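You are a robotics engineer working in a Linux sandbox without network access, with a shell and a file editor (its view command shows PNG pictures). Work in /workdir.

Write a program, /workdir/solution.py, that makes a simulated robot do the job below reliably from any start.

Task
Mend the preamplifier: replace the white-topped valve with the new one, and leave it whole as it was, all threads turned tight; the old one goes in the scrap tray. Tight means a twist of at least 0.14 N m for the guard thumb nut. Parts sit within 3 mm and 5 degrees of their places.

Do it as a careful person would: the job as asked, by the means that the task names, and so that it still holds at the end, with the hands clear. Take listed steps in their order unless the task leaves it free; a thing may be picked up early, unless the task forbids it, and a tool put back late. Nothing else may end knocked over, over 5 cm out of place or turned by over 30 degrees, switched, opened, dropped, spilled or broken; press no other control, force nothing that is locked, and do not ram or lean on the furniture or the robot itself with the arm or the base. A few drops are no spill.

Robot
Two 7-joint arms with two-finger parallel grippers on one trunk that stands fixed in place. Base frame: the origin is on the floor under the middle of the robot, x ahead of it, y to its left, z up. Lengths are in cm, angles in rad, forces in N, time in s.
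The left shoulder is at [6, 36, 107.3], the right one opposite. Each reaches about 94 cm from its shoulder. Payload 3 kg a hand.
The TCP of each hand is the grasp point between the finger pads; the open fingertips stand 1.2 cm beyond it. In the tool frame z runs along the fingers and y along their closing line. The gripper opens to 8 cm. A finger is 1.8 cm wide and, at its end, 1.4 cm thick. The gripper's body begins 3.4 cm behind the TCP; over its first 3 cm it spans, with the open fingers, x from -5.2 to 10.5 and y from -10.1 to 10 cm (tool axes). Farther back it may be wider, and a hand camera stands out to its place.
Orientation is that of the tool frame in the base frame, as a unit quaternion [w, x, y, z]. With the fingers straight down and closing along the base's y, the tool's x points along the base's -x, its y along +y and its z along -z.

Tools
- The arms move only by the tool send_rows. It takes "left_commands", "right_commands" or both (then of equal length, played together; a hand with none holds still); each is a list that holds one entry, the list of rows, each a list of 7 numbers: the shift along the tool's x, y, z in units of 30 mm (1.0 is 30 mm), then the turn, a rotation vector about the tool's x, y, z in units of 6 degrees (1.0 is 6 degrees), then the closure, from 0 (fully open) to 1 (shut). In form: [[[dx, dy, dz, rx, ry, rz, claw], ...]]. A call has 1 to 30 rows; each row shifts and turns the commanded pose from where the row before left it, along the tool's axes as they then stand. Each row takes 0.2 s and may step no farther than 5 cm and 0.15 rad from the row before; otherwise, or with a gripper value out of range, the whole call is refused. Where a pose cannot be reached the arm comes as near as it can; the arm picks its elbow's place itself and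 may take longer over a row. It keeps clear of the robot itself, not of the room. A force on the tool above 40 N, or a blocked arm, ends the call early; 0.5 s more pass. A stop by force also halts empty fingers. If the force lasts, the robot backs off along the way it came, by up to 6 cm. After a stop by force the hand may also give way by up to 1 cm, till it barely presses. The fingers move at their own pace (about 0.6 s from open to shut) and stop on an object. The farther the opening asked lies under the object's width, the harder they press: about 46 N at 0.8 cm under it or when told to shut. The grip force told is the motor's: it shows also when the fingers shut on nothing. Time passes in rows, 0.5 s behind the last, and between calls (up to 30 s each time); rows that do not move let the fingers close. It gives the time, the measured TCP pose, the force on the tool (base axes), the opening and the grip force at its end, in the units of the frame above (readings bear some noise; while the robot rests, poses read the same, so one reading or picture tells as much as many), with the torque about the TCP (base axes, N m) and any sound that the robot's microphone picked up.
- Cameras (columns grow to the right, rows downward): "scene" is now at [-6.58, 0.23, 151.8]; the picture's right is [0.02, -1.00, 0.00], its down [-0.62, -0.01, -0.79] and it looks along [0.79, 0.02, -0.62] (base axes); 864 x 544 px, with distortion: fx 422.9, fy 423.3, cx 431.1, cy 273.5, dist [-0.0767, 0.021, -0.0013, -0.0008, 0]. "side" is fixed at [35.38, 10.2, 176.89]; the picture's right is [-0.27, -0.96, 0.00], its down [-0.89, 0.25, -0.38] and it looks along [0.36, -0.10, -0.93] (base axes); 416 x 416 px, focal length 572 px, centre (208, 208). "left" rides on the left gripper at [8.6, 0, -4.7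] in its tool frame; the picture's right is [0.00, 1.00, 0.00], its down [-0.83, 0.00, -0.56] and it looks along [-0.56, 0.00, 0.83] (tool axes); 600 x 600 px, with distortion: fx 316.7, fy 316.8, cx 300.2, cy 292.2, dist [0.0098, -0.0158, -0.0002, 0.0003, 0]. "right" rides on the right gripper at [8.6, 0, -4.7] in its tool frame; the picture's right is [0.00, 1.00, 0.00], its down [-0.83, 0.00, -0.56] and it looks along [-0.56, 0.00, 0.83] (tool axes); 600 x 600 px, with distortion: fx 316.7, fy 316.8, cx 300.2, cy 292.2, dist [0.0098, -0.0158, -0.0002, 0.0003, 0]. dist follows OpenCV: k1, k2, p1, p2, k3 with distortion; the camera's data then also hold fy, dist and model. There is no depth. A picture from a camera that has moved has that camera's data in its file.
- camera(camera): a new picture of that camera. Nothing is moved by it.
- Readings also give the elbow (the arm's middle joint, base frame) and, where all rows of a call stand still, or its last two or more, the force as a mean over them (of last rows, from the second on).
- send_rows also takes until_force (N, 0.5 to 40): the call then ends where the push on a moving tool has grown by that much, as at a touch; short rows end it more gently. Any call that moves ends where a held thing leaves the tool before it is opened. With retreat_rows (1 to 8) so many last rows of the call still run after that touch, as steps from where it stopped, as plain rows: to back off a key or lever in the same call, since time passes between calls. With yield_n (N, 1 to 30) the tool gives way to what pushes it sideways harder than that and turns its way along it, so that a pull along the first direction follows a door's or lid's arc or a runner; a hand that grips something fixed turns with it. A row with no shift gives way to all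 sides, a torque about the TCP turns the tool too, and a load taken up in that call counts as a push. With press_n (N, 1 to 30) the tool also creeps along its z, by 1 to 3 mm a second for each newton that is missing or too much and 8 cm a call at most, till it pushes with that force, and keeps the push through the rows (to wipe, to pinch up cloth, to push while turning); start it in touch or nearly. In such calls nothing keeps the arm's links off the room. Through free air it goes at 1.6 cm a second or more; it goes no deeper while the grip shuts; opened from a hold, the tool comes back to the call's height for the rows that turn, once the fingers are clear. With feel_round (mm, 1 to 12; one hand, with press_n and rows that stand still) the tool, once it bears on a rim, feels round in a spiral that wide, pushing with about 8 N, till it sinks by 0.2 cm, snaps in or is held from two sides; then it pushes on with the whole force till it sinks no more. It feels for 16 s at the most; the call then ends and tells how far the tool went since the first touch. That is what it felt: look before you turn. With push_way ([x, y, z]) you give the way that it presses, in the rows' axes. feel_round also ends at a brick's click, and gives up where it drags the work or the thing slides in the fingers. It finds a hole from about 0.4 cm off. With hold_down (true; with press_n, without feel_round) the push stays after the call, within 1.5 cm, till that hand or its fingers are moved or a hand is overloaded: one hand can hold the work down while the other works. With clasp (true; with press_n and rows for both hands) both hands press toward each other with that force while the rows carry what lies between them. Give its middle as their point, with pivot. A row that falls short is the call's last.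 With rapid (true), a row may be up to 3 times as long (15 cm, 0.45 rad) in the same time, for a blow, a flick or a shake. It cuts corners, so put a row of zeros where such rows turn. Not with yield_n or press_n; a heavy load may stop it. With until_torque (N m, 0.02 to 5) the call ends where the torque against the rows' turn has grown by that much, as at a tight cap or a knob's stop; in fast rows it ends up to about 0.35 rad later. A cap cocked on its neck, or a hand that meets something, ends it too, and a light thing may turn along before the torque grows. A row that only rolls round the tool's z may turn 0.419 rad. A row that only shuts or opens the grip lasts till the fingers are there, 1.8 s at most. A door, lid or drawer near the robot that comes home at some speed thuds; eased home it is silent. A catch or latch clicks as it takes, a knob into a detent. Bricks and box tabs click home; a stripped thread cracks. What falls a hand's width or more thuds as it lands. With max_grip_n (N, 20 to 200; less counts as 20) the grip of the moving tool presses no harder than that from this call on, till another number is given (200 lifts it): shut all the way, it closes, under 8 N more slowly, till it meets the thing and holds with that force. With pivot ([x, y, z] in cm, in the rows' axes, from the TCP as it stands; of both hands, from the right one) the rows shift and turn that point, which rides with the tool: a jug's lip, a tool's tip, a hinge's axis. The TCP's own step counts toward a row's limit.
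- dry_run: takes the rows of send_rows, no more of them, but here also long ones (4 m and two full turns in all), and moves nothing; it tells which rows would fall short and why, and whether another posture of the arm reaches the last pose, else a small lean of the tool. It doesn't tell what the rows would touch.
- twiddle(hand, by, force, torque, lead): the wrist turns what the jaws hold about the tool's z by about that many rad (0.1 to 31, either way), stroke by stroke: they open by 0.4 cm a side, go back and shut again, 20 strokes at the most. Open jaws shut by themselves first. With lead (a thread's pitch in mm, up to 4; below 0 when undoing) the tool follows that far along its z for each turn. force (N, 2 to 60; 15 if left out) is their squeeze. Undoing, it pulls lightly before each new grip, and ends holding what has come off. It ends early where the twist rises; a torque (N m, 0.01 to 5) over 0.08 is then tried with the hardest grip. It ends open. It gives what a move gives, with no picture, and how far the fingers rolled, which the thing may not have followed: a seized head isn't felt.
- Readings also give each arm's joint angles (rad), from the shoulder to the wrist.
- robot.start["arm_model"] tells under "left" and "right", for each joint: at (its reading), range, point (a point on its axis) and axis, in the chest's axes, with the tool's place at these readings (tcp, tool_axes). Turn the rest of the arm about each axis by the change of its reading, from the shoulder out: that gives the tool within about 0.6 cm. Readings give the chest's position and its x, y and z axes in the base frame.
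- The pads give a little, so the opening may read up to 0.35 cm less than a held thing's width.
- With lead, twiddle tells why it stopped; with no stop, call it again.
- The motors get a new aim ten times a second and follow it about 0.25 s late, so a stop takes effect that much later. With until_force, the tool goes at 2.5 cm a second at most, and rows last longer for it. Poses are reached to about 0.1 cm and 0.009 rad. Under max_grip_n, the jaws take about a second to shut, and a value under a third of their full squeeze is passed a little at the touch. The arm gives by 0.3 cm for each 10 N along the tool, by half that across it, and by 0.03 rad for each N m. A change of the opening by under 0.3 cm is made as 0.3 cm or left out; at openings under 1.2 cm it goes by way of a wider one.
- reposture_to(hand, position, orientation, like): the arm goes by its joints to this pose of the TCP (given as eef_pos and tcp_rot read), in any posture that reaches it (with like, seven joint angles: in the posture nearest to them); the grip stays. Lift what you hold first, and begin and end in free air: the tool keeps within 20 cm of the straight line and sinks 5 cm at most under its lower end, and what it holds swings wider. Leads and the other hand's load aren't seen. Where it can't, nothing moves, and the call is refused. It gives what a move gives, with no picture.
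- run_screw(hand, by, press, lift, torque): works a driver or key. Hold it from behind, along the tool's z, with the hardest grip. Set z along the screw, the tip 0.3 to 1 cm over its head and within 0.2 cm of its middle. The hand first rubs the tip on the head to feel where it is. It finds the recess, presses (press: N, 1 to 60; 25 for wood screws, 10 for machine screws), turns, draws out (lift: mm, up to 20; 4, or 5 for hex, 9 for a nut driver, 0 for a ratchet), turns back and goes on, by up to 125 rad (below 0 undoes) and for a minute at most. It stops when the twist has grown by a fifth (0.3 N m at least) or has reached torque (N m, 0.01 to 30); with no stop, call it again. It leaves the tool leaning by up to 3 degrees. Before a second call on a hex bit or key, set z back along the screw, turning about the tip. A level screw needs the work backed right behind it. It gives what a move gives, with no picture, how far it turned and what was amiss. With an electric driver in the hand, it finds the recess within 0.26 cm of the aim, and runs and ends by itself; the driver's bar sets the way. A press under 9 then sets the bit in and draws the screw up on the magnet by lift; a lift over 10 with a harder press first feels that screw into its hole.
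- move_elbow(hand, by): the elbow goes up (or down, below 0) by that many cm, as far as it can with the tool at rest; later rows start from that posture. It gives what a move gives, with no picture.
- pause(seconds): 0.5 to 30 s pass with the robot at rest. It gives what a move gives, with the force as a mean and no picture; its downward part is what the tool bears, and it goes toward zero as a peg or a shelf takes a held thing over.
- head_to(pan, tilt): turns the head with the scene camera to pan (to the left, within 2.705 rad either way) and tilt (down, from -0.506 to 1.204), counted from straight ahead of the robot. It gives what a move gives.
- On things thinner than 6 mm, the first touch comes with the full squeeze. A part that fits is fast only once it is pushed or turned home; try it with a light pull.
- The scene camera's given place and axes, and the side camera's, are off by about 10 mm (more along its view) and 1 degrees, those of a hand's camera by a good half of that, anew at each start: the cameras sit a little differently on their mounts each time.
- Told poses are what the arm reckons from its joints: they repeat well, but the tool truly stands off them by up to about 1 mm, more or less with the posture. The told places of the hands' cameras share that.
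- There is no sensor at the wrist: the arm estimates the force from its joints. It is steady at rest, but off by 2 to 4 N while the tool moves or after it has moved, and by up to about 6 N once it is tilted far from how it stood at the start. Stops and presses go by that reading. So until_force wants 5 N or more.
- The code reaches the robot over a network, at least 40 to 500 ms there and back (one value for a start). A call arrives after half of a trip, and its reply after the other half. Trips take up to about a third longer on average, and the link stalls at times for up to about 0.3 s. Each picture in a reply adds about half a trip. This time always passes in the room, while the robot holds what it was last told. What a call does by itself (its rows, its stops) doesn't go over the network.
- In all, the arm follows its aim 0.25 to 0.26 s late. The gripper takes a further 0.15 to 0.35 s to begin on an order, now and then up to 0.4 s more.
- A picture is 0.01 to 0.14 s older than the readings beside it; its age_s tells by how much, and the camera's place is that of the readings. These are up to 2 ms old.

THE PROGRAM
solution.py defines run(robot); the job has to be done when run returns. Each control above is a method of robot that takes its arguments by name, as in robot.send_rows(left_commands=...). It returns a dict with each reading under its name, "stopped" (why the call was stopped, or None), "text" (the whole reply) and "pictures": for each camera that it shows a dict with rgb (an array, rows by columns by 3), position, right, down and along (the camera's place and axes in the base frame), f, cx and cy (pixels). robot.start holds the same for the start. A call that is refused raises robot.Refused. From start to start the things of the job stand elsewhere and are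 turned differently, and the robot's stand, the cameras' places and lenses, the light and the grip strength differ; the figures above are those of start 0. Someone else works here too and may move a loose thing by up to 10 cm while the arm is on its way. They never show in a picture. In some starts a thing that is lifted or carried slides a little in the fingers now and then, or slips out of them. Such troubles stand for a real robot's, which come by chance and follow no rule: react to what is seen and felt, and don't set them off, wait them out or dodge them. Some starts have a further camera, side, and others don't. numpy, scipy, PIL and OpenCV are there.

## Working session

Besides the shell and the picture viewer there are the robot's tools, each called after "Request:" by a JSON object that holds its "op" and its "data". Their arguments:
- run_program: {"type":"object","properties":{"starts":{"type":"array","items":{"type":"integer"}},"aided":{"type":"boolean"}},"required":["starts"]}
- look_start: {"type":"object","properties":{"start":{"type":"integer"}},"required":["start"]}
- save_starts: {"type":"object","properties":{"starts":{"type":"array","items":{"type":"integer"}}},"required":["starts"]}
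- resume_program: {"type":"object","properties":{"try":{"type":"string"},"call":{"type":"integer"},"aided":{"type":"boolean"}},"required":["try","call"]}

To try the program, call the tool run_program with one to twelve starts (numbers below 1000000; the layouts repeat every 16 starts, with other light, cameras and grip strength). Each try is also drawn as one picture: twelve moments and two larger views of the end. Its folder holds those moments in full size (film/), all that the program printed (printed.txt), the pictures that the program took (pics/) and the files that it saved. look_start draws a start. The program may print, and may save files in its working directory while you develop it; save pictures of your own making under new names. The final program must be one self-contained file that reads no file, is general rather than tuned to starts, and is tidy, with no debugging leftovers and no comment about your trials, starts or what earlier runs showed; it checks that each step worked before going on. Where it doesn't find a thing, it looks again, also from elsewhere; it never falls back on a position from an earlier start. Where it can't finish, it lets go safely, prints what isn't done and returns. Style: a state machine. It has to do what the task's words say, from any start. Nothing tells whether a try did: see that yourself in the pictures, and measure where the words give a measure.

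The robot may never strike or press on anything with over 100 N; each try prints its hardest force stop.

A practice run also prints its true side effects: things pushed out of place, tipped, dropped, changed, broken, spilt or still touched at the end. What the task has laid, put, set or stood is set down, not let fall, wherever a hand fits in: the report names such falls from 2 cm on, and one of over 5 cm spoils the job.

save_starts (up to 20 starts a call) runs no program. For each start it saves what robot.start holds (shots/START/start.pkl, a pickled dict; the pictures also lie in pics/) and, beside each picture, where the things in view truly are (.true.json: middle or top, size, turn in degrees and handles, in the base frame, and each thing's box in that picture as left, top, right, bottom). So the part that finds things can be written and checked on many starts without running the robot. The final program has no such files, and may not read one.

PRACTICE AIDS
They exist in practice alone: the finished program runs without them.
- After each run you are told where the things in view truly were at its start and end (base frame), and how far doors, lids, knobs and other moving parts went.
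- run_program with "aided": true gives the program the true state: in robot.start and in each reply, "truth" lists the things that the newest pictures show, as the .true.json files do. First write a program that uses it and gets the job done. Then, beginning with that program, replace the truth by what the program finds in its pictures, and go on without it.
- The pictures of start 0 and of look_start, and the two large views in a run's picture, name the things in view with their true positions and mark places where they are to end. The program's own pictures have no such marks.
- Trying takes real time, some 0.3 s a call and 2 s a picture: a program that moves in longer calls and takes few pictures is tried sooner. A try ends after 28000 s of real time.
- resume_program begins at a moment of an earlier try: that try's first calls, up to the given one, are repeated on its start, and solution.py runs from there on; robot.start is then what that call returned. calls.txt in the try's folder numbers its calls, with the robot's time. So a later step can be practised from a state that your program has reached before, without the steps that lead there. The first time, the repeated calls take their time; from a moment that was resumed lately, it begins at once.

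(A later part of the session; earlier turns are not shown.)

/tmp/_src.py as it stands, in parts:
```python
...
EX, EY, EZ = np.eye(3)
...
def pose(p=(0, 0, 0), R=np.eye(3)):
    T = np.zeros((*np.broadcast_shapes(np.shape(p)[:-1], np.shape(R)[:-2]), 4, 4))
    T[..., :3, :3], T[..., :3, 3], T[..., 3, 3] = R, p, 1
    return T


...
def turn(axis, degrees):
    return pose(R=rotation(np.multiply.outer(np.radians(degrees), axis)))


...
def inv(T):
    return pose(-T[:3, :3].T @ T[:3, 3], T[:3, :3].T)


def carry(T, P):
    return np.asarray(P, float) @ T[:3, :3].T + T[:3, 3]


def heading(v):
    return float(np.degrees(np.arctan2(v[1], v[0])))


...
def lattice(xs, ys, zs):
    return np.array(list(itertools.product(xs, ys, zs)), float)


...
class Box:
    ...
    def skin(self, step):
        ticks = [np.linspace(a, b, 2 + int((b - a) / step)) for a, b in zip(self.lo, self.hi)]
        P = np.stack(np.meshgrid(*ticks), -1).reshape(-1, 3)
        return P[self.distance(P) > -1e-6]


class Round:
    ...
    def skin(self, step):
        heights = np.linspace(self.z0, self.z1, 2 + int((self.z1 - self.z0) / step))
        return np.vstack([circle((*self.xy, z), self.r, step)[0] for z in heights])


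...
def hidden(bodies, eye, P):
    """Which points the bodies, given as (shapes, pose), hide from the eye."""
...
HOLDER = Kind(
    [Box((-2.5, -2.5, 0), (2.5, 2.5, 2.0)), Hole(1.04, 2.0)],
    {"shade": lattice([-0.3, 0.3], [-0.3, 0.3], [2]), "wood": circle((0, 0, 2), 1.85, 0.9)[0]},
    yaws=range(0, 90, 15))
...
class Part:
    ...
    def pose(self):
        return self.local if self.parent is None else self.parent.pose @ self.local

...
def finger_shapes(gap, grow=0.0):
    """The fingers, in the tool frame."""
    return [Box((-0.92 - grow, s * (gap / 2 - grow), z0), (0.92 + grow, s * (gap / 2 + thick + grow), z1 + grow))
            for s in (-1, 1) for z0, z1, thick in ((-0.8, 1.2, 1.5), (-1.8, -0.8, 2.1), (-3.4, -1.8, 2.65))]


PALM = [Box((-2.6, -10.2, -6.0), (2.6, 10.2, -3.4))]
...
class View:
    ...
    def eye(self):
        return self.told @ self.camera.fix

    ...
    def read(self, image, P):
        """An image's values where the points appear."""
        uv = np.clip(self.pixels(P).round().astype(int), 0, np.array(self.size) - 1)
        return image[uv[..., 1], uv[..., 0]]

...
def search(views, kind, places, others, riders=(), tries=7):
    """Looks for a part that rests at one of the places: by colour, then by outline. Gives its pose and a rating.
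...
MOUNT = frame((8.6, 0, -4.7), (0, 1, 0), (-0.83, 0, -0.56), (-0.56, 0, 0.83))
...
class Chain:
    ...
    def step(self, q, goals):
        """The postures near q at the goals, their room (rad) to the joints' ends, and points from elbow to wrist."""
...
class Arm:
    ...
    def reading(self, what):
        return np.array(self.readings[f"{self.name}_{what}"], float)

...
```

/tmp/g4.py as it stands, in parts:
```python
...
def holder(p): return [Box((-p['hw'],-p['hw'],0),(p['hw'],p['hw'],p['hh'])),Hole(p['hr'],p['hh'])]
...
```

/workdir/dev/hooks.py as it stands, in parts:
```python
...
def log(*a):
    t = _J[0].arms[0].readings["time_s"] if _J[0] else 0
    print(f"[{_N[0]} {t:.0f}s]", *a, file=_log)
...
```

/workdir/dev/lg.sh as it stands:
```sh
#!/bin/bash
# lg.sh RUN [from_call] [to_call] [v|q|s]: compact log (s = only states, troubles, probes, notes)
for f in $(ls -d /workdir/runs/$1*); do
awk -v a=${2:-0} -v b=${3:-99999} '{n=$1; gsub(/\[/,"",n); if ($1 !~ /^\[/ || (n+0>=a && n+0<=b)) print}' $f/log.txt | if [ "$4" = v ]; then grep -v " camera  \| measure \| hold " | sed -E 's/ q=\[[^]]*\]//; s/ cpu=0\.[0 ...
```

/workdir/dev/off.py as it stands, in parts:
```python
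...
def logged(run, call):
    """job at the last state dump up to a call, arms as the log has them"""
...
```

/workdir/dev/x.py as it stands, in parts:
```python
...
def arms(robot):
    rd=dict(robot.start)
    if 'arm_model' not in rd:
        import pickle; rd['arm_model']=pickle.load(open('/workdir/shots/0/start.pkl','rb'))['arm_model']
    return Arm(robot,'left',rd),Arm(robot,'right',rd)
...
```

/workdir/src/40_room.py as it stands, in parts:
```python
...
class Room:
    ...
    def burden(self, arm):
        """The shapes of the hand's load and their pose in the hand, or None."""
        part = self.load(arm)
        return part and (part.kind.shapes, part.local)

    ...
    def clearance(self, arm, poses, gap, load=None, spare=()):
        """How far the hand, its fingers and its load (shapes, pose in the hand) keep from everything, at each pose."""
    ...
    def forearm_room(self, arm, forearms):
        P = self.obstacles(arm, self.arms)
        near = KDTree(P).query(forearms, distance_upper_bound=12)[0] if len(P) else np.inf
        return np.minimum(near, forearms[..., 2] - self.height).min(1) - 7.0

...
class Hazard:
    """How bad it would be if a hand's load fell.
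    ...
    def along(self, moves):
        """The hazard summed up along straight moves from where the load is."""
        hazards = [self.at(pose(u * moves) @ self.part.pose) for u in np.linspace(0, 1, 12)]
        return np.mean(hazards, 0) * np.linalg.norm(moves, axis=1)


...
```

View /tmp/h1.png

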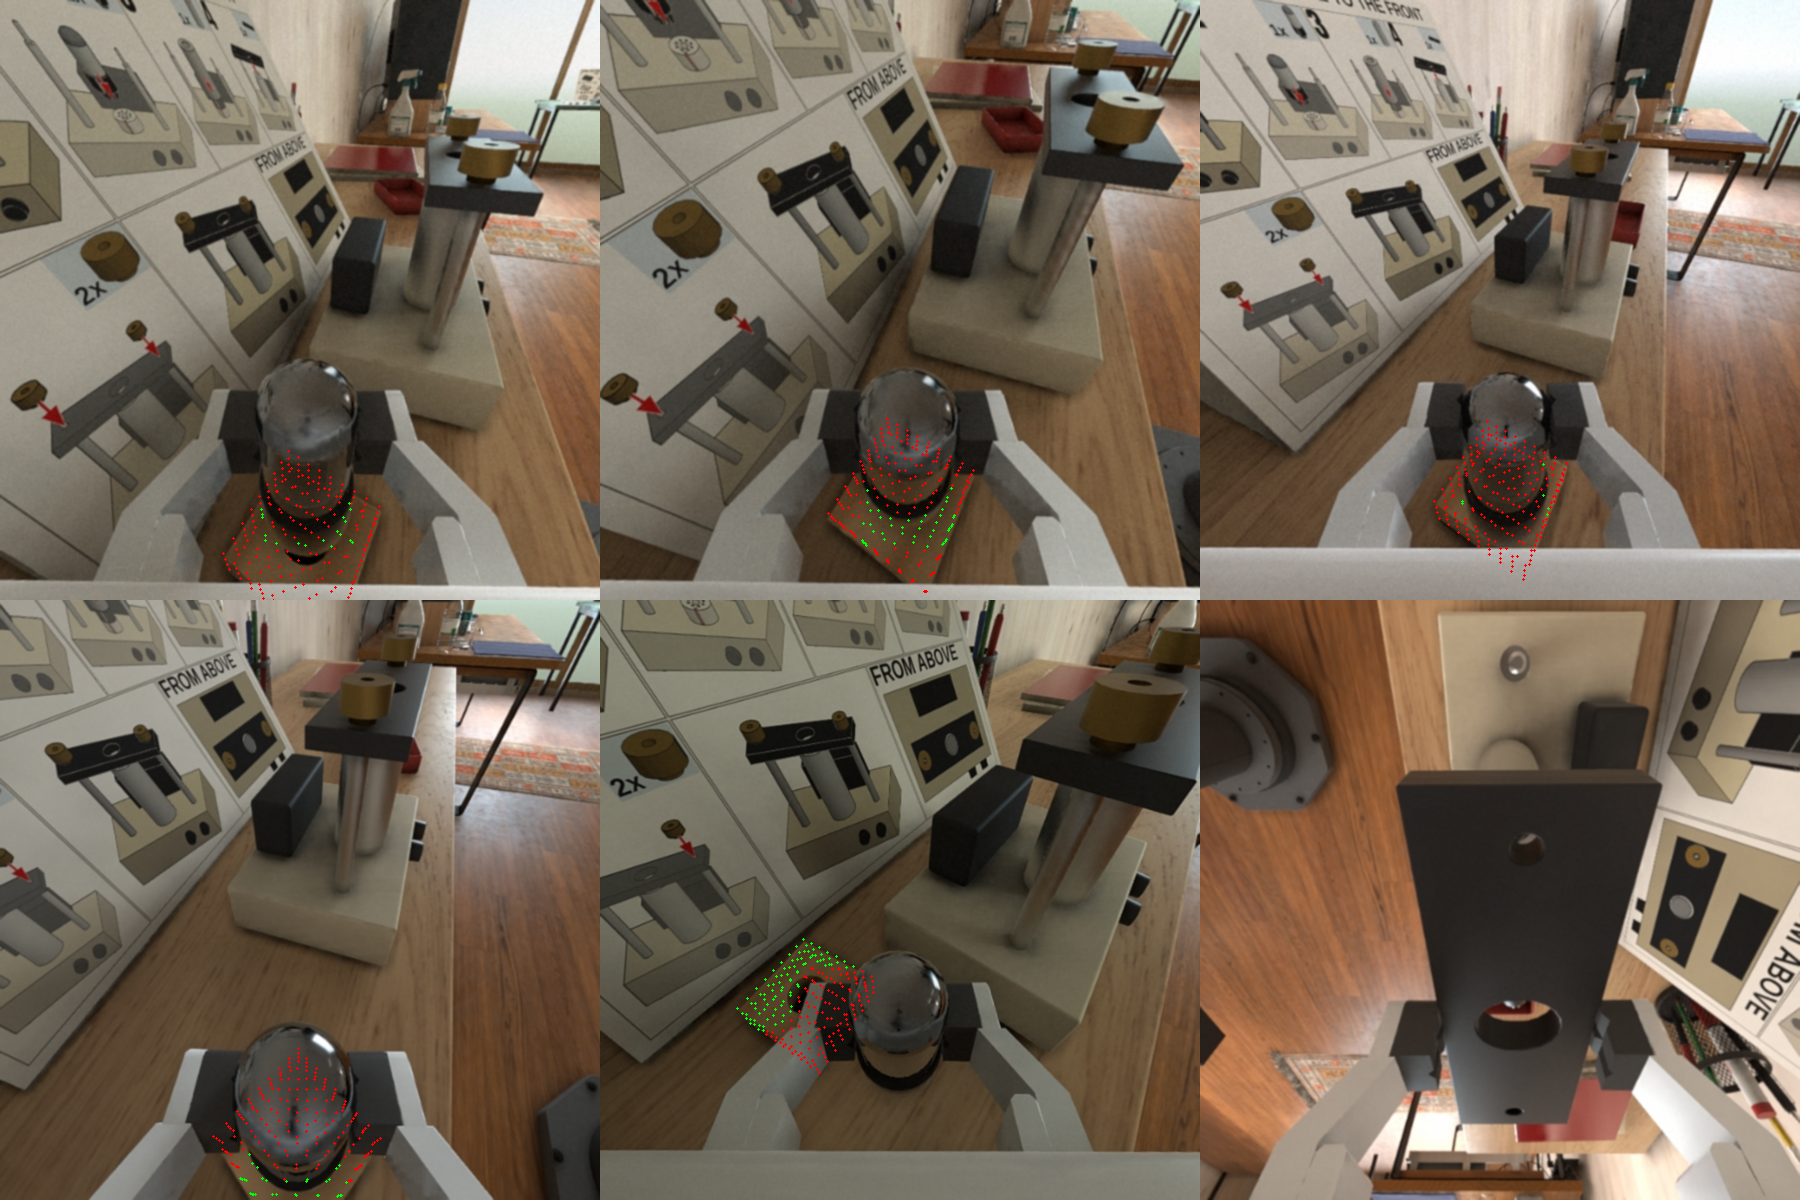

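```bash
cd /workdir && sed -n 175,313p src/40_room.py; cat > /tmp/h2.py <<'EOF'
exec(open("/workdir/dev/off.py").read())
for run,call in (("052_start139",48),("052_start139",77),("052_start143",66),("052_start146",69)):
    os.system(f"W=200 /workdir/dev/lg.sh {run} {call-2} {call+3} q | grep -v measure")
    j=logged(run,call); self=j; arm=j.arms[0]; part=j.holder
    j.holder.kind=HOLDER
    T, load = arm.pose, self.room.burden(arm)
    moves = carry(turn(EZ, heading((T @ MOUNT)[:3, 2])), lattice((0, -2, -4, -7, -10, 3), (0, -5, 5), (0, 3, -1)))
    poses = pose(moves) @ T
    P = (carry(part.pose, part.kind.skin[::3]) - poses[:, None, :3, 3]) @ T[:3, :3]
    Q = carry(inv(MOUNT), P)
    covered = hidden([(PALM + finger_shapes(arm.gap), np.eye(4)), load], MOUNT[:3, 3], P)
    share = ((np.abs(Q[..., :2]) < 0.85 * Q[..., 2:]).all(-1) & ~covered).mean(1)
    free = np.min([self.room.clearance(arm, pose(u * moves) @ T, arm.gap, load) for u in (0.3, 0.65, 1)], (0, 1))
    _, room, forearms = arm.chain.step(np.tile(arm.reading("joint angles"), (len(poses), 1)), poses)
    margins = np.array([free - 1.5, room - 0.1, self.room.forearm_room(arm, forearms), arm.elbow_room - arm.side * forearms[:, 0, 1]])
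    hazard = Hazard(self.room, arm).along(moves)
    ok=(margins >= np.minimum(margins[:, :1], 0)).all(0)
    A=np.column_stack([moves,share,margins.T,hazard,ok])
    print(arm.elbow_room, j.room.corners); print(A[:1]); print(A[np.argsort(-share)[:14]])
EOF
OMP_NUM_THREADS=1 python /tmp/h2.py
```

```text
        """Small shifts and turns that give the hand and the joints more room."""
        dice, load = np.random.default_rng(0), self.burden(arm)
        poses, q = [arm.pose], arm.reading("joint angles")
        for _ in range(14):
            moves = dice.uniform(-1, 1, (150, 6)) * np.repeat((1.0, 0.06), 3)
            moves[0] = 0
            trials = poses[-1] @ twist(moves)
            postures, room, forearms = arm.chain.step(np.tile(q, (150, 1)), trials)
            free = np.minimum(self.clearance(arm, trials, arm.gap, load), 4)
            merit = (free.min(0) + 0.3 * free.sum(0) + 12 * np.minimum(room, 0.5) + 0.1 * trials[:, 2, 3]
                     + np.minimum(self.forearm_room(arm, forearms), 3)
                     + np.minimum(arm.elbow_room - 3 - arm.side * forearms[:, 0, 1], 0))
            best = np.where((free >= np.minimum(free[:, :1], 1.0)).all(0), merit, -np.inf).argmax()
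            poses, q = [*poses, trials[best]], postures[best]
        return poses[1:]


class Hazard:
    """How bad it would be if a hand's load fell.

    It glances off the highest thing under it, and should land neither near the bench's edge nor among the clutter,
    nor in the tray unless it is scrap.
    """
    CELL = 0.75

    def __init__(self, room, arm):
        self.room, self.part = room, room.load(arm)
        self.points = thin_out(self.part.kind.skin, 1.2)[0]
        standing = [part for part in room.parts if part.placed and part.parent not in room.arms]
        traps = [carry(part.pose, TRAY.tints["red"]) for part in standing if part.kind is TRAY and not self.part.scrap]
        low = room.clutter[room.clutter[:, 2] < room.height + 8]
        self.traps = KDTree(np.vstack([low, *traps, arm.shoulder])[:, :2])
        P = np.vstack([carry(part.pose, part.kind.skin) for part in standing])
        self.corner = P[:, :2].min(0) - 2
        cells = np.round((P[:, :2] - self.corner) / self.CELL).astype(int)
        self.relief = np.zeros(cells.max(0) + 3)
        np.maximum.at(self.relief, tuple(cells.T), P[:, 2] - room.height)

    def at(self, poses):
        """The hazard with the load at each of the poses."""
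        P = poses[:, :3, :3] @ self.points.T + poses[:, :3, 3:]
        P, height = P[:, :2], np.abs(P[:, 2].mean(1) - self.room.height)
        tops = map_coordinates(self.relief, (P.swapaxes(0, 1) - self.corner[:, None, None]) / self.CELL, order=1)
        middle, contact = P.mean(2), (P * np.exp(tops)[:, None]).sum(2) / np.exp(tops).sum(1, keepdims=True)
        landing = middle + 0.35 * height[:, None] * np.clip((middle - contact) / P.std(2), -1, 1)
        scatter = 0.3 + 0.22 * height + 0.14 * tops.max(1)
        edge = 0.65 * np.exp(-np.maximum(0, self.room.inset(landing)) / scatter)
        overhang = np.clip(1 - self.room.inset(middle) / 3, 0, 2) / 2
        trap = 0.2 * np.exp(-self.traps.query(landing)[0] / 4.5)
        fall = (height / (27 if self.part.kind is VALVE else 48)) ** 4
        return 0.015 + 0.01 * np.minimum(tops.max(1), 8) + edge + overhang + trap + fall

    def along(self, moves):
        """The hazard summed up along straight moves from where the load is."""
        hazards = [self.at(pose(u * moves) @ self.part.pose) for u in np.linspace(0, 1, 12)]
        return np.mean(hazards, 0) * np.linalg.norm(moves, axis=1)


class Trip:
    """The ways from where a hand is to a goal. Each is given by its via points and the full turns that it adds."""

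    def __init__(self, room, arm, goal):
        self.room, self.arm, self.load = room, arm, room.burden(arm)
        self.hazard = self.load and Hazard(room, arm)
        (*self.way_out, self.start), (*self.way_in, self.goal) = (room.escape(arm, T) for T in (arm.pose, goal))
        self.ends = room.clearance(arm, np.array([self.start, self.goal]), arm.gap, self.load)

    def detours(self):
        a, b, spin = self.start[:3, 3], self.goal[:3, 3], swing(self.start, self.goal)[1]
        least, most = self.arm.chain.spin_range(self.arm.reading("joint angles"))
        laps = [n for n in (-1, 0, 1) if least - 1.2 < spin + 2 * np.pi * n < most + 1.2]
        vias, dice = [[]], self.room.dice
        for up, back in itertools.product((0, 3, 7, 12, 18, 26), (0, -6, 5, 12, 22)):
            height = min(max(a[2], b[2]) + up, 126)
            c, d = (np.r_[p[:2] + back * unit(self.arm.shoulder[:2] - p[:2]), height] for p in (a, b))
            vias += [[(c, 0), (d, 1)], [(c, 0), (c, 1), (d, 1)], [(c, 0), (d, 0), (d, 1)], [((c + d) / 2, 0.5)]]
            if back > 0:
                vias.append([(a + 4 * EZ, 0), (c, 0), (d, 1), (b + 4 * EZ, 1)])
        for _ in range(300):
            aside, (along, shares) = dice.uniform((-4, -2, 0), (7, 2, 9)), np.sort(dice.beta(0.5, 0.5, (2, 2)))
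            vias.append([(a + u * (b - a) + aside, share) for u, share in zip(along, shares)])
        return list(itertools.product(vias, laps))

    def legs(self, way):
        return path(self.start, self.goal, *way)

    def cost(self, way):
        """The length of a way. With a load, each step counts by its hazard."""
        poses = np.concatenate([self.start[None], *self.legs(way)])
        if not self.load:
            return len(poses)
        risk = self.hazard.at(poses @ self.load[1])
        steps = np.linalg.norm(np.diff(poses[:, :3] * (10, 10, 10, 1), axis=0), axis=(1, 2)) + 0.3
        return steps @ (risk[1:] + risk[:-1])

    def margin(self, way):
        """The least room along a way. Next to a tight end, as much as there is at that end counts as plenty."""
        legs = self.legs(way)
        free = self.room.clearance(self.arm, np.concatenate(legs), self.arm.gap, self.load)
        for end, leg in zip(self.ends.T, (free[:, :len(legs[0])], free[:, -len(legs[-1]):])):
            leg[leg >= end[:, None] - 0.25] = np.inf
        return free.min()

    def poses(self, way):
        return [*self.way_out, self.start, *np.concatenate(self.legs(way)), *self.way_in[::-1]][1:]

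    def suits_arm(self, way):
        _, room, forearms, _ = self.arm.trace(self.poses(way), self.arm.reading("joint angles"))
        least = np.where(np.arange(len(room)) < 8, np.clip(room[0] - 0.02, 0, 0.07), 0.07)
        return (room >= least).all() and self.room.forearm_room(self.arm, forearms).min() > 0

    def improve(self, way, wanted):
        """Adds, moves and merges via points for as long as that lowers the cost and keeps the wanted room."""
        dice, (via, laps), cost = self.room.dice, way, self.cost(way)
        for scatter in np.geomspace(6, 1, 400):
            points = np.array([np.r_[p, share] for p, share in [(self.start[:3, 3], 0), *via, (self.goal[:3, 3], 1)]])
            first = dice.integers(len(via) + 1)
            last = min(first + dice.choice((1, 2, 2, 3)), len(via) + 1)
            near = first + 1 if last - first == 2 and dice.uniform() < 0.7 else dice.uniform(first, last)
            new = dice.normal(0, scatter, 4) * (0.7, 0.7, 1, 0.03)
            new += [np.interp(near, range(len(points)), column) for column in points.T]
            trial = [*via[:first], (new[:3], np.clip(new[3], *points[[first, last], 3])), *via[last - 1:]], laps
            if self.cost(trial) < 0.995 * cost and self.margin(trial) >= wanted and self.suits_arm(trial):
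                via, cost = trial[0], self.cost(trial)
        return via, laps

    def plan(self):
        """The poses of the best way on which the arm stays clear of things and of its joints' ends, or None."""
        ways, margins = sorted(self.detours(), key=self.cost), {}
        for wanted, (k, way) in itertools.product((ROOMY, 1.0), enumerate(ways)):
            if k not in margins:
                margins[k] = self.margin(way)
            if margins[k] >= wanted:
                if self.suits_arm(way):
                    return self.poses(self.improve(way, min(margins[k], ROOMY)) if self.load else way)
                margins[k] = -np.inf
        return None


[46 83s]     l send_rows 3  p=[55.95 33.02 85.68] yaw=57.1 lean=2.5 F=[-1.7 -1.2  0.7] Mz=0.04 gap=2.67 q=[-0.37  0.26  0.41  2.4  -0.3   0.5   1.29] cpu=0.0
[47 83s]     l camera   p=[55.95 33.02 85.68] yaw=57.1 lean=2.5 F=[-1.7 -1.2  0.7] Mz=0.04 gap=2.67 q=[-0.37  0.26  0.41  2.4  -0.3   0.5   1.29] cpu=0.0
[47 83s]   hold new valve sup=0.71 move=[0. 0. 0.] belief 
[48 87s]     l send_rows 12  p=[59.21 32.51 87.45] yaw=76.3 lean=58.8 F=[0.1 1.  1.5] Mz=-0.01 gap=2.67 q=[-1.28  0.77  1.13  2.34  0.76  0.5   0.59] cpu=1.5
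[49 89s]     l move_elbow  {'by': 25} p=[59.21 32.5  87.47] yaw=76.3 lean=58.6 F=[0.6 0.3 0.6] Mz=-0.15 gap=2.67 q=[-0.43  0.37  0.26  2.27  1.33  0.96  0.3 ] cpu=0.0 left hand out of reach, approache
[50 92s]     l send_rows 13  p=[65.7  31.98 89.89] yaw=0.6 lean=90.1 F=[ 0.6 -0.3  3. ] Mz=-0.11 gap=2.67 q=[-0.55  0.68  0.29  1.98  1.47  1.42  0.5 ] cpu=0.0
[51 92s]     l camera   p=[65.7  31.98 89.89] yaw=0.6 lean=90.1 F=[ 0.6 -0.3  3. ] Mz=-0.11 gap=2.67 q=[-0.55  0.68  0.29  1.98  1.47  1.42  0.5 ] cpu=0.1
[51 92s]   SLIDE new valve sup=0.61 move=[-0.28  0.   -0.  ] belief 
[51 92s]   NOT CONFIRMED holder
[51 92s]   seek holder False
[51 92s] TROUBLE STAND_VALVE: not where it was: the holder
[75 135s]     l camera   p=[59.38 39.   85.57] yaw=29.2 lean=14.3 F=[-1.4 -0.3  0.2] Mz=0.12 gap=2.67 q=[ 0.02  0.29 -0.09  2.42 -0.35  0.23  0.77] cpu=0.0
[75 135s]   hold new valve sup=0.71 move=[0. 0. 0.] belief 
[76 141s]     l send_rows 17  p=[59.3  31.17 88.45] yaw=73.8 lean=61.6 F=[-0.3  0.6  0.8] Mz=-0.10 gap=2.67 q=[-1.31  0.8   1.2   2.37  0.88  0.44  0.49] cpu=1.6
[77 143s]     l move_elbow  {'by': 25} p=[59.32 31.13 88.47] yaw=73.8 lean=61.6 F=[0.2 0.7 1.6] Mz=-0.08 gap=2.67 q=[-0.81  0.42  0.68  2.31  1.34  0.82  0.26] cpu=0.0 left hand out of reach, approach
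[78 145s]     l send_rows 10  p=[65.68 31.74 89.93] yaw=107.4 lean=78.2 F=[-0.8 -0.7  1.9] Mz=-0.01 gap=2.67 q=[-0.81  0.67  0.62  2.04  1.26  1.07  0.61] cpu=0.0
[79 145s]     l camera   p=[65.68 31.74 89.93] yaw=107.4 lean=78.2 F=[-0.8 -0.7  1.9] Mz=-0.01 gap=2.67 q=[-0.81  0.67  0.62  2.04  1.26  1.07  0.61] cpu=0.1
[79 145s]   SLIDE new valve sup=0.73 move=[-0.3   0.    0.06] belief 
[79 145s]   NOT CONFIRMED holder
[79 145s]   seek holder False
[79 145s] TROUBLE STAND_VALVE: not where it was: the holder
[80 154s]     l send_rows 24  p=[60.19 38.27 85.55] yaw=59.8 lean=14.2 F=[-0.9 -0.9 -0.3] Mz=0.07 gap=2.67 q=[ 0.25  0.33 -0.27  2.33 -0.34  0.4   1.35] cpu=2.7
57.819618996188055 [[ 52.8  -38.44]
 [ 93.52  67.32]]
[[ 0.    0.    0.    0.63  0.83  0.6  15.95  0.57  0.    1.  ]]
[[-5.09 -1.75 -1.    1.   -0.17  0.44 15.52 -0.41  0.76  0.  ]
 [ 1.17  6.3   3.    1.   -1.56  0.68 18.58  1.01  0.39  0.  ]
 [ 1.17  6.3  -1.    1.   -1.01  0.69 14.87 -0.35  0.26  0.  ]
 [-4.58  5.3   0.    1.    0.83  0.5  16.3   0.01  0.8   1.  ]
 [-4.58  5.3   3.    1.    1.73  0.49 19.09  1.56  1.15  1.  ]
 [-8.36  2.03  3.    1.    1.73  0.35 19.42  2.1   5.02  1.  ]
 [-4.58  5.3  -1.    1.   -0.17  0.51 15.37 -0.46  0.72  0.  ]
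 [-8.36  2.03  0.    1.    0.83  0.36 16.65  0.19  4.54  1.  ]
 [ 1.17  6.3   0.    1.   -1.18  0.69 15.8  -0.04  0.27  0.  ]
 [-6.4  -0.24  0.    1.    0.83  0.4  16.52  0.01  1.87  1.  ]
 [-6.4  -0.24 -1.    1.   -0.17  0.41 15.6  -0.49  1.81  0.  ]
 [-6.4  -0.24  3.    1.    1.73  0.39 19.28  1.68  2.31  1.  ]
 [-0.79  8.57 -1.    1.   -0.17  0.66 15.02 -0.74  0.35  0.  ]
 [-0.79  8.57  3.    1.    0.02  0.64 18.74  0.81  0.58  1.  ]]Traceback (most recent call last):
  File "/tmp/h2.py", line 4, in <module>
    j=logged(run,call); self=j; arm=j.arms[0]; part=j.holder
  File "<string>", line 53, in logged
TypeError: 'tuple' object is not callable
```

```bash
cd /workdir && sed -i 's/(("052_start139",48),("052_start139",77),("052_start143",66),("052_start146",69))/(("052_start139",50),("052_start139",78),("052_start143",66),("052_start146",70))/; s/^    os.system.*$//; s/T, load = arm.pose/T, load_ = arm.pose/; s/, load\]/, load_]/; s/arm.gap, load)/arm.gap, load_)/; s/\[:14\]/[:9]/' /tmp/h2.py; echo '    r=np.minimum(share, 0.6) - 0.006 * np.linalg.norm(moves, axis=1) - 0.04 * hazard; print("best ok"); print(np.column_stack([A,r])[ok][np.argsort(-r[ok])[:5]])' >> /tmp/h2.py;  OMP_NUM_THREADS=1 python /tmp/h2.py; cat src/30_arm.py | sed -n 100,238p
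```

```text
57.819618996188055 [[ 52.8  -38.44]
 [ 93.52  67.32]]
[[ 0.    0.    0.    0.12 -0.98  0.95 10.62 10.28  0.    1.  ]]
[[ 1.66 11.06 -1.    0.91 -3.65  0.82  9.2   6.29  1.06  0.  ]
 [-7.85  7.96 -1.    0.89 -1.72  0.81  9.92  7.48  0.84  0.  ]
 [ 1.66 11.06  0.    0.79 -3.35  0.85 10.15  6.47  1.08  0.  ]
 [-7.85  7.96  0.    0.79 -2.02  0.8  10.87  7.77  0.91  0.  ]
 [-3.09  9.51 -1.    0.68 -1.85  0.93  9.6   6.84  0.79  0.  ]
 [ 2.59  8.2  -1.    0.58 -3.61  0.83  4.77  7.3   0.96  0.  ]
 [-3.09  9.51  0.    0.57 -2.15  0.95 10.55  7.07  0.81  0.  ]
 [-6.92  5.11 -1.    0.54 -1.72  0.8   9.95  8.44  0.67  0.  ]
 [ 2.59  8.2   0.    0.5  -3.61  0.85  4.75  7.47  0.97  0.  ]]
best ok
[[ 0.    0.    0.    0.12 -0.98  0.95 10.62 10.28  0.    1.    0.12]
 [-4.75 -1.55 -1.    0.07 -0.93  0.79  9.99 10.65  0.45  1.    0.02]
 [-4.75 -1.55  0.    0.07 -0.93  0.78 10.94 10.91  0.47  1.    0.02]
 [-4.75 -1.55  3.    0.04 -0.94  0.75 13.78 11.75  0.69  1.   -0.02]
 [-3.83 -4.4  -1.    0.   -0.65  0.8  10.01 11.58  0.53  1.   -0.06]]
57.819618996188055 [[ 52.8  -38.44]
 [ 93.52  67.32]]
[[ 0.    0.    0.    0.2  -0.58  0.89 14.38  7.38  0.    1.  ]]
[[-7.8   8.01 -1.    1.   -2.68  0.74 13.74  5.42  0.84  0.  ]
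 [ 1.72 11.05  0.    1.   -3.42  0.89 13.85  4.02  1.09  0.  ]
 [ 1.72 11.05 -1.    1.   -3.35  0.86 12.91  3.8   1.07  0.  ]
 [-7.8   8.01  0.    1.   -2.74  0.73 14.68  5.85  0.9   0.  ]
 [-3.04  9.53 -1.    0.99 -2.88  0.91 13.36  4.46  0.79  0.  ]
 [-3.04  9.53  0.    0.97 -2.94  0.9  14.3   4.78  0.81  0.  ]
 [-7.8   8.01  3.    0.95 -2.93  0.71 17.49  7.23  1.21  0.  ]
 [ 1.72 11.05  3.    0.93 -3.72  0.95 16.63  4.73  1.25  0.  ]
 [ 2.64  8.19 -1.    0.87 -3.54  0.86  4.1   4.66  0.97  0.  ]]
best ok
[[ 0.    0.    0.    0.2  -0.58  0.89 14.38  7.38  0.    1.    0.2 ]
 [-4.76 -1.52 -1.    0.2  -0.39  0.73 13.84  7.82  0.47  1.    0.15]
 [-4.76 -1.52  0.    0.13 -0.45  0.73 14.78  8.21  0.49  1.    0.08]
 [-3.85 -4.38 -1.    0.03 -0.1   0.75 13.87  8.52  0.52  1.   -0.03]
 [-3.85 -4.38  0.    0.01  0.22  0.74 14.8   8.88  0.53  1.   -0.04]]
48.91198160067513 [[ 67.78 -49.42]
 [108.55  58.41]]
[[ 0.    0.    0.    0.09  0.41  0.72 11.03  0.85  0.    1.  ]]
[[ 0.55 11.17 -1.    0.84 -0.82  0.68  9.54 -2.67  0.61  0.  ]
 [-8.6   7.14 -1.    0.83  0.11  0.87 10.47 -2.76  4.4   0.  ]
 [-4.03  9.15 -1.    0.8   0.11  0.78 10.06 -2.85  0.81  0.  ]
 [-8.6   7.14  0.    0.75  0.41  0.89 11.42 -2.55  4.5   0.  ]
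 [ 0.55 11.17  0.    0.75 -1.55  0.7  10.48 -2.6   0.66  0.  ]
 [-4.03  9.15  0.    0.72  0.41  0.8  11.   -2.71  0.9   0.  ]
 [-7.4   4.39 -1.    0.51  0.11  0.84 10.49 -1.86  2.37  0.  ]
 [ 1.76  8.42 -1.    0.51 -1.    0.66  9.54 -1.54  0.49  0.  ]
 [ 1.76  8.42  0.    0.43 -1.68  0.68 10.49 -1.49  0.51  0.  ]]
best ok
[[-0.81  1.83  0.    0.13  0.41  0.74 11.03  0.07  0.16  1.    0.11]
 [ 0.    0.    0.    0.09  0.41  0.72 11.03  0.85  0.    1.    0.09]
 [-0.81  1.83  3.    0.12  0.86  0.8  13.86  0.37  0.37  1.    0.08]
 [ 0.    0.    3.    0.04  0.84  0.79 13.86  1.1   0.29  1.    0.01]
 [-5.38 -0.18  3.    0.07  1.31  0.89 14.32  0.41  1.33  1.   -0.02]]
47.821059534852004 [[ 67.86 -45.51]
 [108.67  57.32]]
[[ 0.    0.    0.    0.24  0.46  0.81 13.57  1.23  0.    1.  ]]
[[-7.88  7.93 -1.    1.    0.2   0.93 13.15 -2.04  5.94  0.  ]
 [ 1.62 11.06  0.    1.   -2.49  0.75 13.03 -2.15  0.72  0.  ]
 [ 1.62 11.06 -1.    1.   -2.38  0.73 12.1  -2.24  0.67  0.  ]
 [-7.88  7.93  0.    1.    0.49  0.92 14.09 -1.8   6.02  0.  ]
 [-3.13  9.5  -1.    0.99  0.16  0.84 12.68 -2.29  1.09  0.  ]
 [ 1.62 11.06  3.    0.95 -2.48  0.81 15.81 -1.85  0.97  0.  ]
 [-7.88  7.93  3.    0.95  1.38  0.9  16.89 -1.01  6.58  0.  ]
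 [-3.13  9.5   0.    0.95  0.46  0.87 13.61 -2.13  1.19  0.  ]
 [ 2.56  8.21 -1.    0.88 -2.72  0.72 12.08 -1.16  0.53  0.  ]]
best ok
[[ 0.    0.    0.    0.24  0.46  0.81 13.57  1.23  0.    1.    0.24]
 [ 0.    0.    3.    0.25  1.36  0.87 16.34  1.56  0.36  1.    0.22]
 [-0.63  1.9   3.    0.2   1.36  0.88 16.36  0.88  0.45  1.    0.16]
 [-5.37  0.33  0.    0.25  0.46  0.92 14.11  0.54  1.73  1.    0.15]
 [ 0.94 -2.85  0.    0.14  0.46  0.78 13.53  2.36  0.27  1.    0.12]]
    def reading(self, what):
        return np.array(self.readings[f"{self.name}_{what}"], float)

    @property
    def pose(self):
        w, x, y, z = self.reading("tcp_rot")
        return pose(self.reading("eef_pos"), Rotation.from_quat([x, y, z, w]).as_matrix())

    @property
    def gap(self):
        return float(self.reading("finger_gap"))

    @property
    def down(self):
        """The way that weight pulls along the finger pads, in the tool frame."""
        return unit(self.pose[2, :3] * (-1, 0, -1))

    @property
    def side_room(self):
        """How far out to its side the hand may go."""
        return self.elbow_room + 16

    @property
    def body(self):
        return HAND + finger_shapes(self.gap), self.pose

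    def stretch(self, poses):
        """How far the wrist is from the shoulder at each pose."""
        return np.linalg.norm(poses[:, :3, 3] - 21 * poses[:, :3, 2] - self.shoulder, axis=1)

    def trace(self, poses, q):
        """Foresees a way through the poses. Gives the last posture, the joints' room and the forearm at each pose,
        and the rows before which the elbow must be raised to keep it from swinging out too far."""
        q, rooms, forearms, halts = q[None], [], [], []
        limit = max(self.elbow_room, self.side * self.chain.forward(q)[1][0, 3, 1] + 0.3)
        for k, T in enumerate(poses):
            ahead = self.chain.step(q, T[None])
            if self.side * ahead[2][0, 0, 1] > limit:
                ahead = self.chain.step(self.chain.elbow_up(q), T[None])
                halts.append(k)
            q, room, forearm = ahead
            rooms.append(room[0] if self.side * forearm[0, 0, 1] < limit else -1.0)
            forearms.append(forearm[0])
        return q[0], np.array(rooms), np.array(forearms), halts

    def reach(self, goals, lift):
        """For each goal the joints' room there and `lift` above it, coming from home, and the forearm there."""
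        above = raised(goals, lift)
        tilt, spin = swing(self.home, goals)
        least = self.chain.spin_range(self.home_joints).mean() - np.pi
        spin = (spin - least) % (2 * np.pi) + least
        q = np.tile(self.home_joints, (len(goals), 1))
        for u in np.arange(1, 9) / 8:
            turned = rotation(u * tilt) @ self.home[:3, :3] @ rotation(u * spin[:, None] * EZ)
            q, room, forearm = self.chain.step(q, pose(self.home[:3, 3] * (1 - u) + above[:, :3, 3] * u, turned))
        out = self.side * forearm[:, 0, 1] > self.elbow_room - 2
        if out.any():
            q[out] = self.chain.elbow_up(q[out])
        q, below, forearm = self.chain.step(q, goals)
        below[self.side * forearm[:, 0, 1] > self.elbow_room - 1] = -1.0
        return np.minimum(room, below), forearm

    def call(self, tool, **arguments):
        reply = getattr(self.robot, tool)(**arguments)
        self.readings.update(reply)
        return reply

    def picture(self):
        return View(self.call("camera", camera=self.name)["pictures"][self.name], self.camera, self.pose, self.gap)

    def play(self, poses, **options):
        """One row for each pose, from where the hand is. Tells why it stopped early, or None."""
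        steps = [inv(A) @ B for A, B in itertools.pairwise([self.pose, *poses])]
        rows = [[*(S[:3, 3] / 3).tolist(), *(np.degrees(rotvec(S)) / 6).tolist(), self.claw] for S in steps]
        for first in range(0, len(rows), 30):
            commands = {f"{self.name}_commands": [rows[first:first + 30]]}
            stopped = self.call("send_rows", **commands, **options)["stopped"]
            if stopped:
                return stopped
        return None

    def follow(self, poses):
        """Goes through the poses in free air, and raises the elbow wherever it would swing out too far."""
        while len(poses):
            for attempt in range(4):
                if attempt:
                    self.call("move_elbow", hand=self.name, by=25)
                count = min(self.trace(poses[:30], self.reading("joint angles"))[3], default=30)
                if count:
                    break
            stopped = self.play(poses[:count]) if count else "its elbow has no room"
            if stopped:
                raise Trouble(f"the {self.name} arm was stopped: {stopped}")
            poses = poses[count:]

    def move(self, goal, cm=2.0):
        """A short straight move through free air."""
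        stopped = self.play(path(self.pose, goal, cm=cm)[0])
        if stopped:
            raise Trouble(f"the {self.name} arm was stopped: {stopped}")

    def settle(self, goal, within=0.12):
        """A straight move, repeated for what is left of it sideways."""
        for _ in range(3):
            miss = goal[:3, 3] - self.pose[:3, 3]
            if np.linalg.norm(miss * (1, 1, 0.4)) < within and apart(self.pose, goal)[1] < 0.9:
                break
            self.move(goal)

    def feel(self, goal, cm=0.2):
        """A slow straight move that ends at a touch. Tells whether it was stopped."""
        return bool(self.play(path(self.pose, goal, cm=cm, degrees=2)[0], until_force=TOUCH))

    def creep(self, goal, cm=0.5):
        """A slow straight move that must not meet anything."""
        for _ in range(5):
            before = self.pose
            if not self.feel(goal, cm) or apart(self.pose, goal)[0] < 0.15:
                return
            if apart(before, self.pose)[0] < 0.15:
                break
            cm = 0.2
        raise Trouble(f"the {self.name} hand met something on its way")

    def press(self, force, rows, slide=np.zeros(3), **options):
        """Pushes straight down for a while, and may slide along meanwhile."""
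        poses = pose(np.linspace(slide / rows, slide, rows)) @ self.pose
        self.play(poses, press_n=force, push_way=(-self.pose[2, :3]).tolist(), **options)

    def twiddle(self, **arguments):
        reply = self.call("twiddle", hand=self.name, **arguments)
        self.claw = 1.0 if self.reading("grip_force") > 5 else 1 - self.gap / 8.0
        return reply

    def jaws(self, gap):
        self.claw = float(np.clip(1 - gap / 8.0, 0, 1))
        self.play([self.pose])
```

```bash
cd /workdir && python - <<'EOF'
import glob,re,collections
C=collections.defaultdict(list); T=collections.Counter()
for f in sorted(glob.glob("runs/04[1-3]_*/log.txt")+glob.glob("runs/052_*/log.txt")):
    st=None
    for l in open(f):
        m=re.search(r"STATE (\w+)",l)
        if m: st=m[1]
        m=re.search(r"vantage (.*) \[(.*)\]",l)
        if m: C[st,m[1]].append((f[5:17],[round(float(x)) for x in m[2].split()]))
        m=re.search(r"TROUBLE (\w+): (.*)",l)
        if m: T[m[1],m[2][:90]]+=1
for k,v in C.items(): print(k,len(v),collections.Counter(tuple(x[1]) for x in v).most_common(12))
for k,v in sorted(T.items()): print(v,k)
print(len(glob.glob("runs/04[1-3]_*/log.txt")+glob.glob("runs/052_*/log.txt")))
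EOF
./dev/lg.sh 052_start139 130 330 s | grep -B6 -A6 "elbow has no room" | cut -c1-200; ./dev/lg.sh 052_start147 240 330 | grep -B8 -A22 "held thing left" | cut -c1-200 | head -60
```

```text
('STAND_VALVE', 'holder') 36 [((-4, 6, -1), 5), ((-4, 6, 0), 4), ((-8, 2, -1), 3), ((-1, 9, -1), 2), ((-5, 5, -1), 2), ((-6, 8, -1), 2), ((-4, 5, 0), 1), ((-6, 3, -1), 1), ((-5, 7, 0), 1), ((-7, 7, 0), 1), ((-4, 9, 0), 1), ((-6, 2, -1), 1)]
('FIT_PLATE', 'preamplifier') 36 [((0, -3, 3), 21), ((-5, 0, 0), 10), ((5, -3, 0), 5)]
13 ('FIT_PLATE', 'not to be found: the guard plate')
1 ('FIT_PLATE', 'the left arm was stopped: stopped in row 1 (left hand): the held thing left the tool; the ')
1 ('FIT_VALVE', 'not where it was: the holder')
3 ('FIT_VALVE', 'the right arm was stopped: its elbow has no room')
13 ('LIFT_PLATE', 'not to be found: the guard plate')
1 ('LIFT_PLATE', 'the left arm was stopped: stopped in row 7 (left hand): the held thing left the tool; the ')
1 ('LIFT_PLATE', 'the left arm was stopped: stopped in row 8 (left hand): the held thing left the tool; the ')
4 ('STAND_VALVE', 'not where it was: the holder')
1 ('STAND_VALVE', 'not where it was: the preamplifier')
3 ('STAND_VALVE', "the new valve can't be reached")
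11 ('STAND_VALVE', 'the new valve had to be drawn out')
1 ('TIGHTEN_NUTS', 'not where it was: the left nut')
1 ('TIGHTEN_NUTS', 'the left arm was stopped: stopped in row 3 (left hand): the held thing left the tool; the ')
1 ('TIGHTEN_NUTS', 'the right arm was stopped: stopped in row 5 (right hand): the held thing left the tool; th')
13 ('TIGHTEN_NUTS', "the right nut can't be reached")
13 ('UNDO_NUTS', 'not to be found: the right nut')
1 ('UNDO_NUTS', 'the left arm was stopped: stopped in row 7 (left hand): the held thing left the tool; the ')
38
[202 756s] SLIDE old valve sup=0.64 move=[-0.15 0. -0.17] belief 
[203 761s] PRED left dq=[ 0.29 0.1 -0.21 -0.01 -0.14 0.04 0.12] elbow [48.72 43.73] room 58
[208 775s] let go old valve [ 65.19 -23.37 84.19] None
[210 779s] STATE SCRAP_VALVE
[212 783s] tray filled True
[212 783s] STATE FIT_VALVE
[216 788s] TROUBLE FIT_VALVE: the right arm was stopped: its elbow has no room
[228 804s] STATE FIT_VALVE
[231 810s] stripe? cam yaw 0 None
[233 814s] stripe? cam yaw 75 None
[235 819s] stripe? cam yaw -75 None
[237 823s] stripe? cam yaw -134 None
[239 827s] stripe? cam yaw 145 None
[246 875s] measure preamplifier sup=0.77 d=[0. 0.05 0. ] 
[246 875s] measure preamplifier sup=0.74 d=[0.01 0.01 0. ] 
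[249 882s] sink guard plate True off=[ 0. -0.02 0.02] yaw=0.06
[249 882s] let go guard plate [76.13 14.95 93.45] [76.13 14.96 93.42]
[251 884s] STATE TIGHTEN_NUTS
[251 884s] choose right nut ('left', array([0. , 0. , 1.6]), array([ 0., 0., -1.]))
[254 892s] measure right nut sup=0.86 d=[-0.05 0.11 0. ] 
[257 895s] measure right nut sup=0.90 d=[0.05 0.03 0. ] 
[262 903s] NOTE stopped in row 3: the held thing left the tool
[262 903s] TROUBLE TIGHTEN_NUTS: the left arm was stopped: stopped in row 3 (left hand): the held thing left the tool; the commanded pose is now the measured one
[268 917s] look_below right nut -> None []
[268 917s] measure scrap tray sup=0.51 d=[-0. -0.17 -0. ] 
[268 917s] seek right nut True NUT [74.88 -1.34 80. ] 
[272 924s] seek right nut True NUT [74.89 -1.33 80. ] 
[272 924s] STATE TIGHTEN_NUTS
[272 924s] choose right nut ('left', array([0. , 0. , 1.6]), array([ 0., 0., -1.]))
[276 935s] measure right nut sup=0.87 d=[0.05 0.03 0. ] 
[279 938s] measure right nut sup=0.88 d=[0. 0.03 0. ] 
[285 946s] hold right nut sup=0.84 move=[0. 0. 0.] belief 
[287 950s] hold right nut sup=0.94 move=[0. 0. 0.] belief 
[287 950s] measure preamplifier sup=0.73 d=[0.05 0.03 0. ] 
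[287 950s] measure preamplifier sup=0.74 d=[-0.06 -0. 0. ] 
[289 954s] sink right nut True off=[-0.05 0.04 -0.03] yaw=-0.16
[296 1109s] proves_tight True
[297 1111s] choose left nut ('left', array([0. , 0. , 1.6]), array([ 0., 0., -1.]))
[300 1115s] measure left nut sup=0.94 d=[-0.01 -0. 0. ] 
[303 1119s] measure left nut sup=0.90 d=[0.01 0.02 0. ] 
[309 1127s] hold left nut sup=0.85 move=[0. 0. 0.] belief 
[311 1131s] hold left nut sup=0.91 move=[0. 0. 0.] belief 
[311 1131s] measure preamplifier sup=0.78 d=[-0.14 -0.08 0. ] 
[311 1131s] measure holder sup=0.76 d=[ 0.02 -0.01 0. ] 
[311 1131s] measure preamplifier sup=0.79 d=[-0. -0.01 -0. ] 
```

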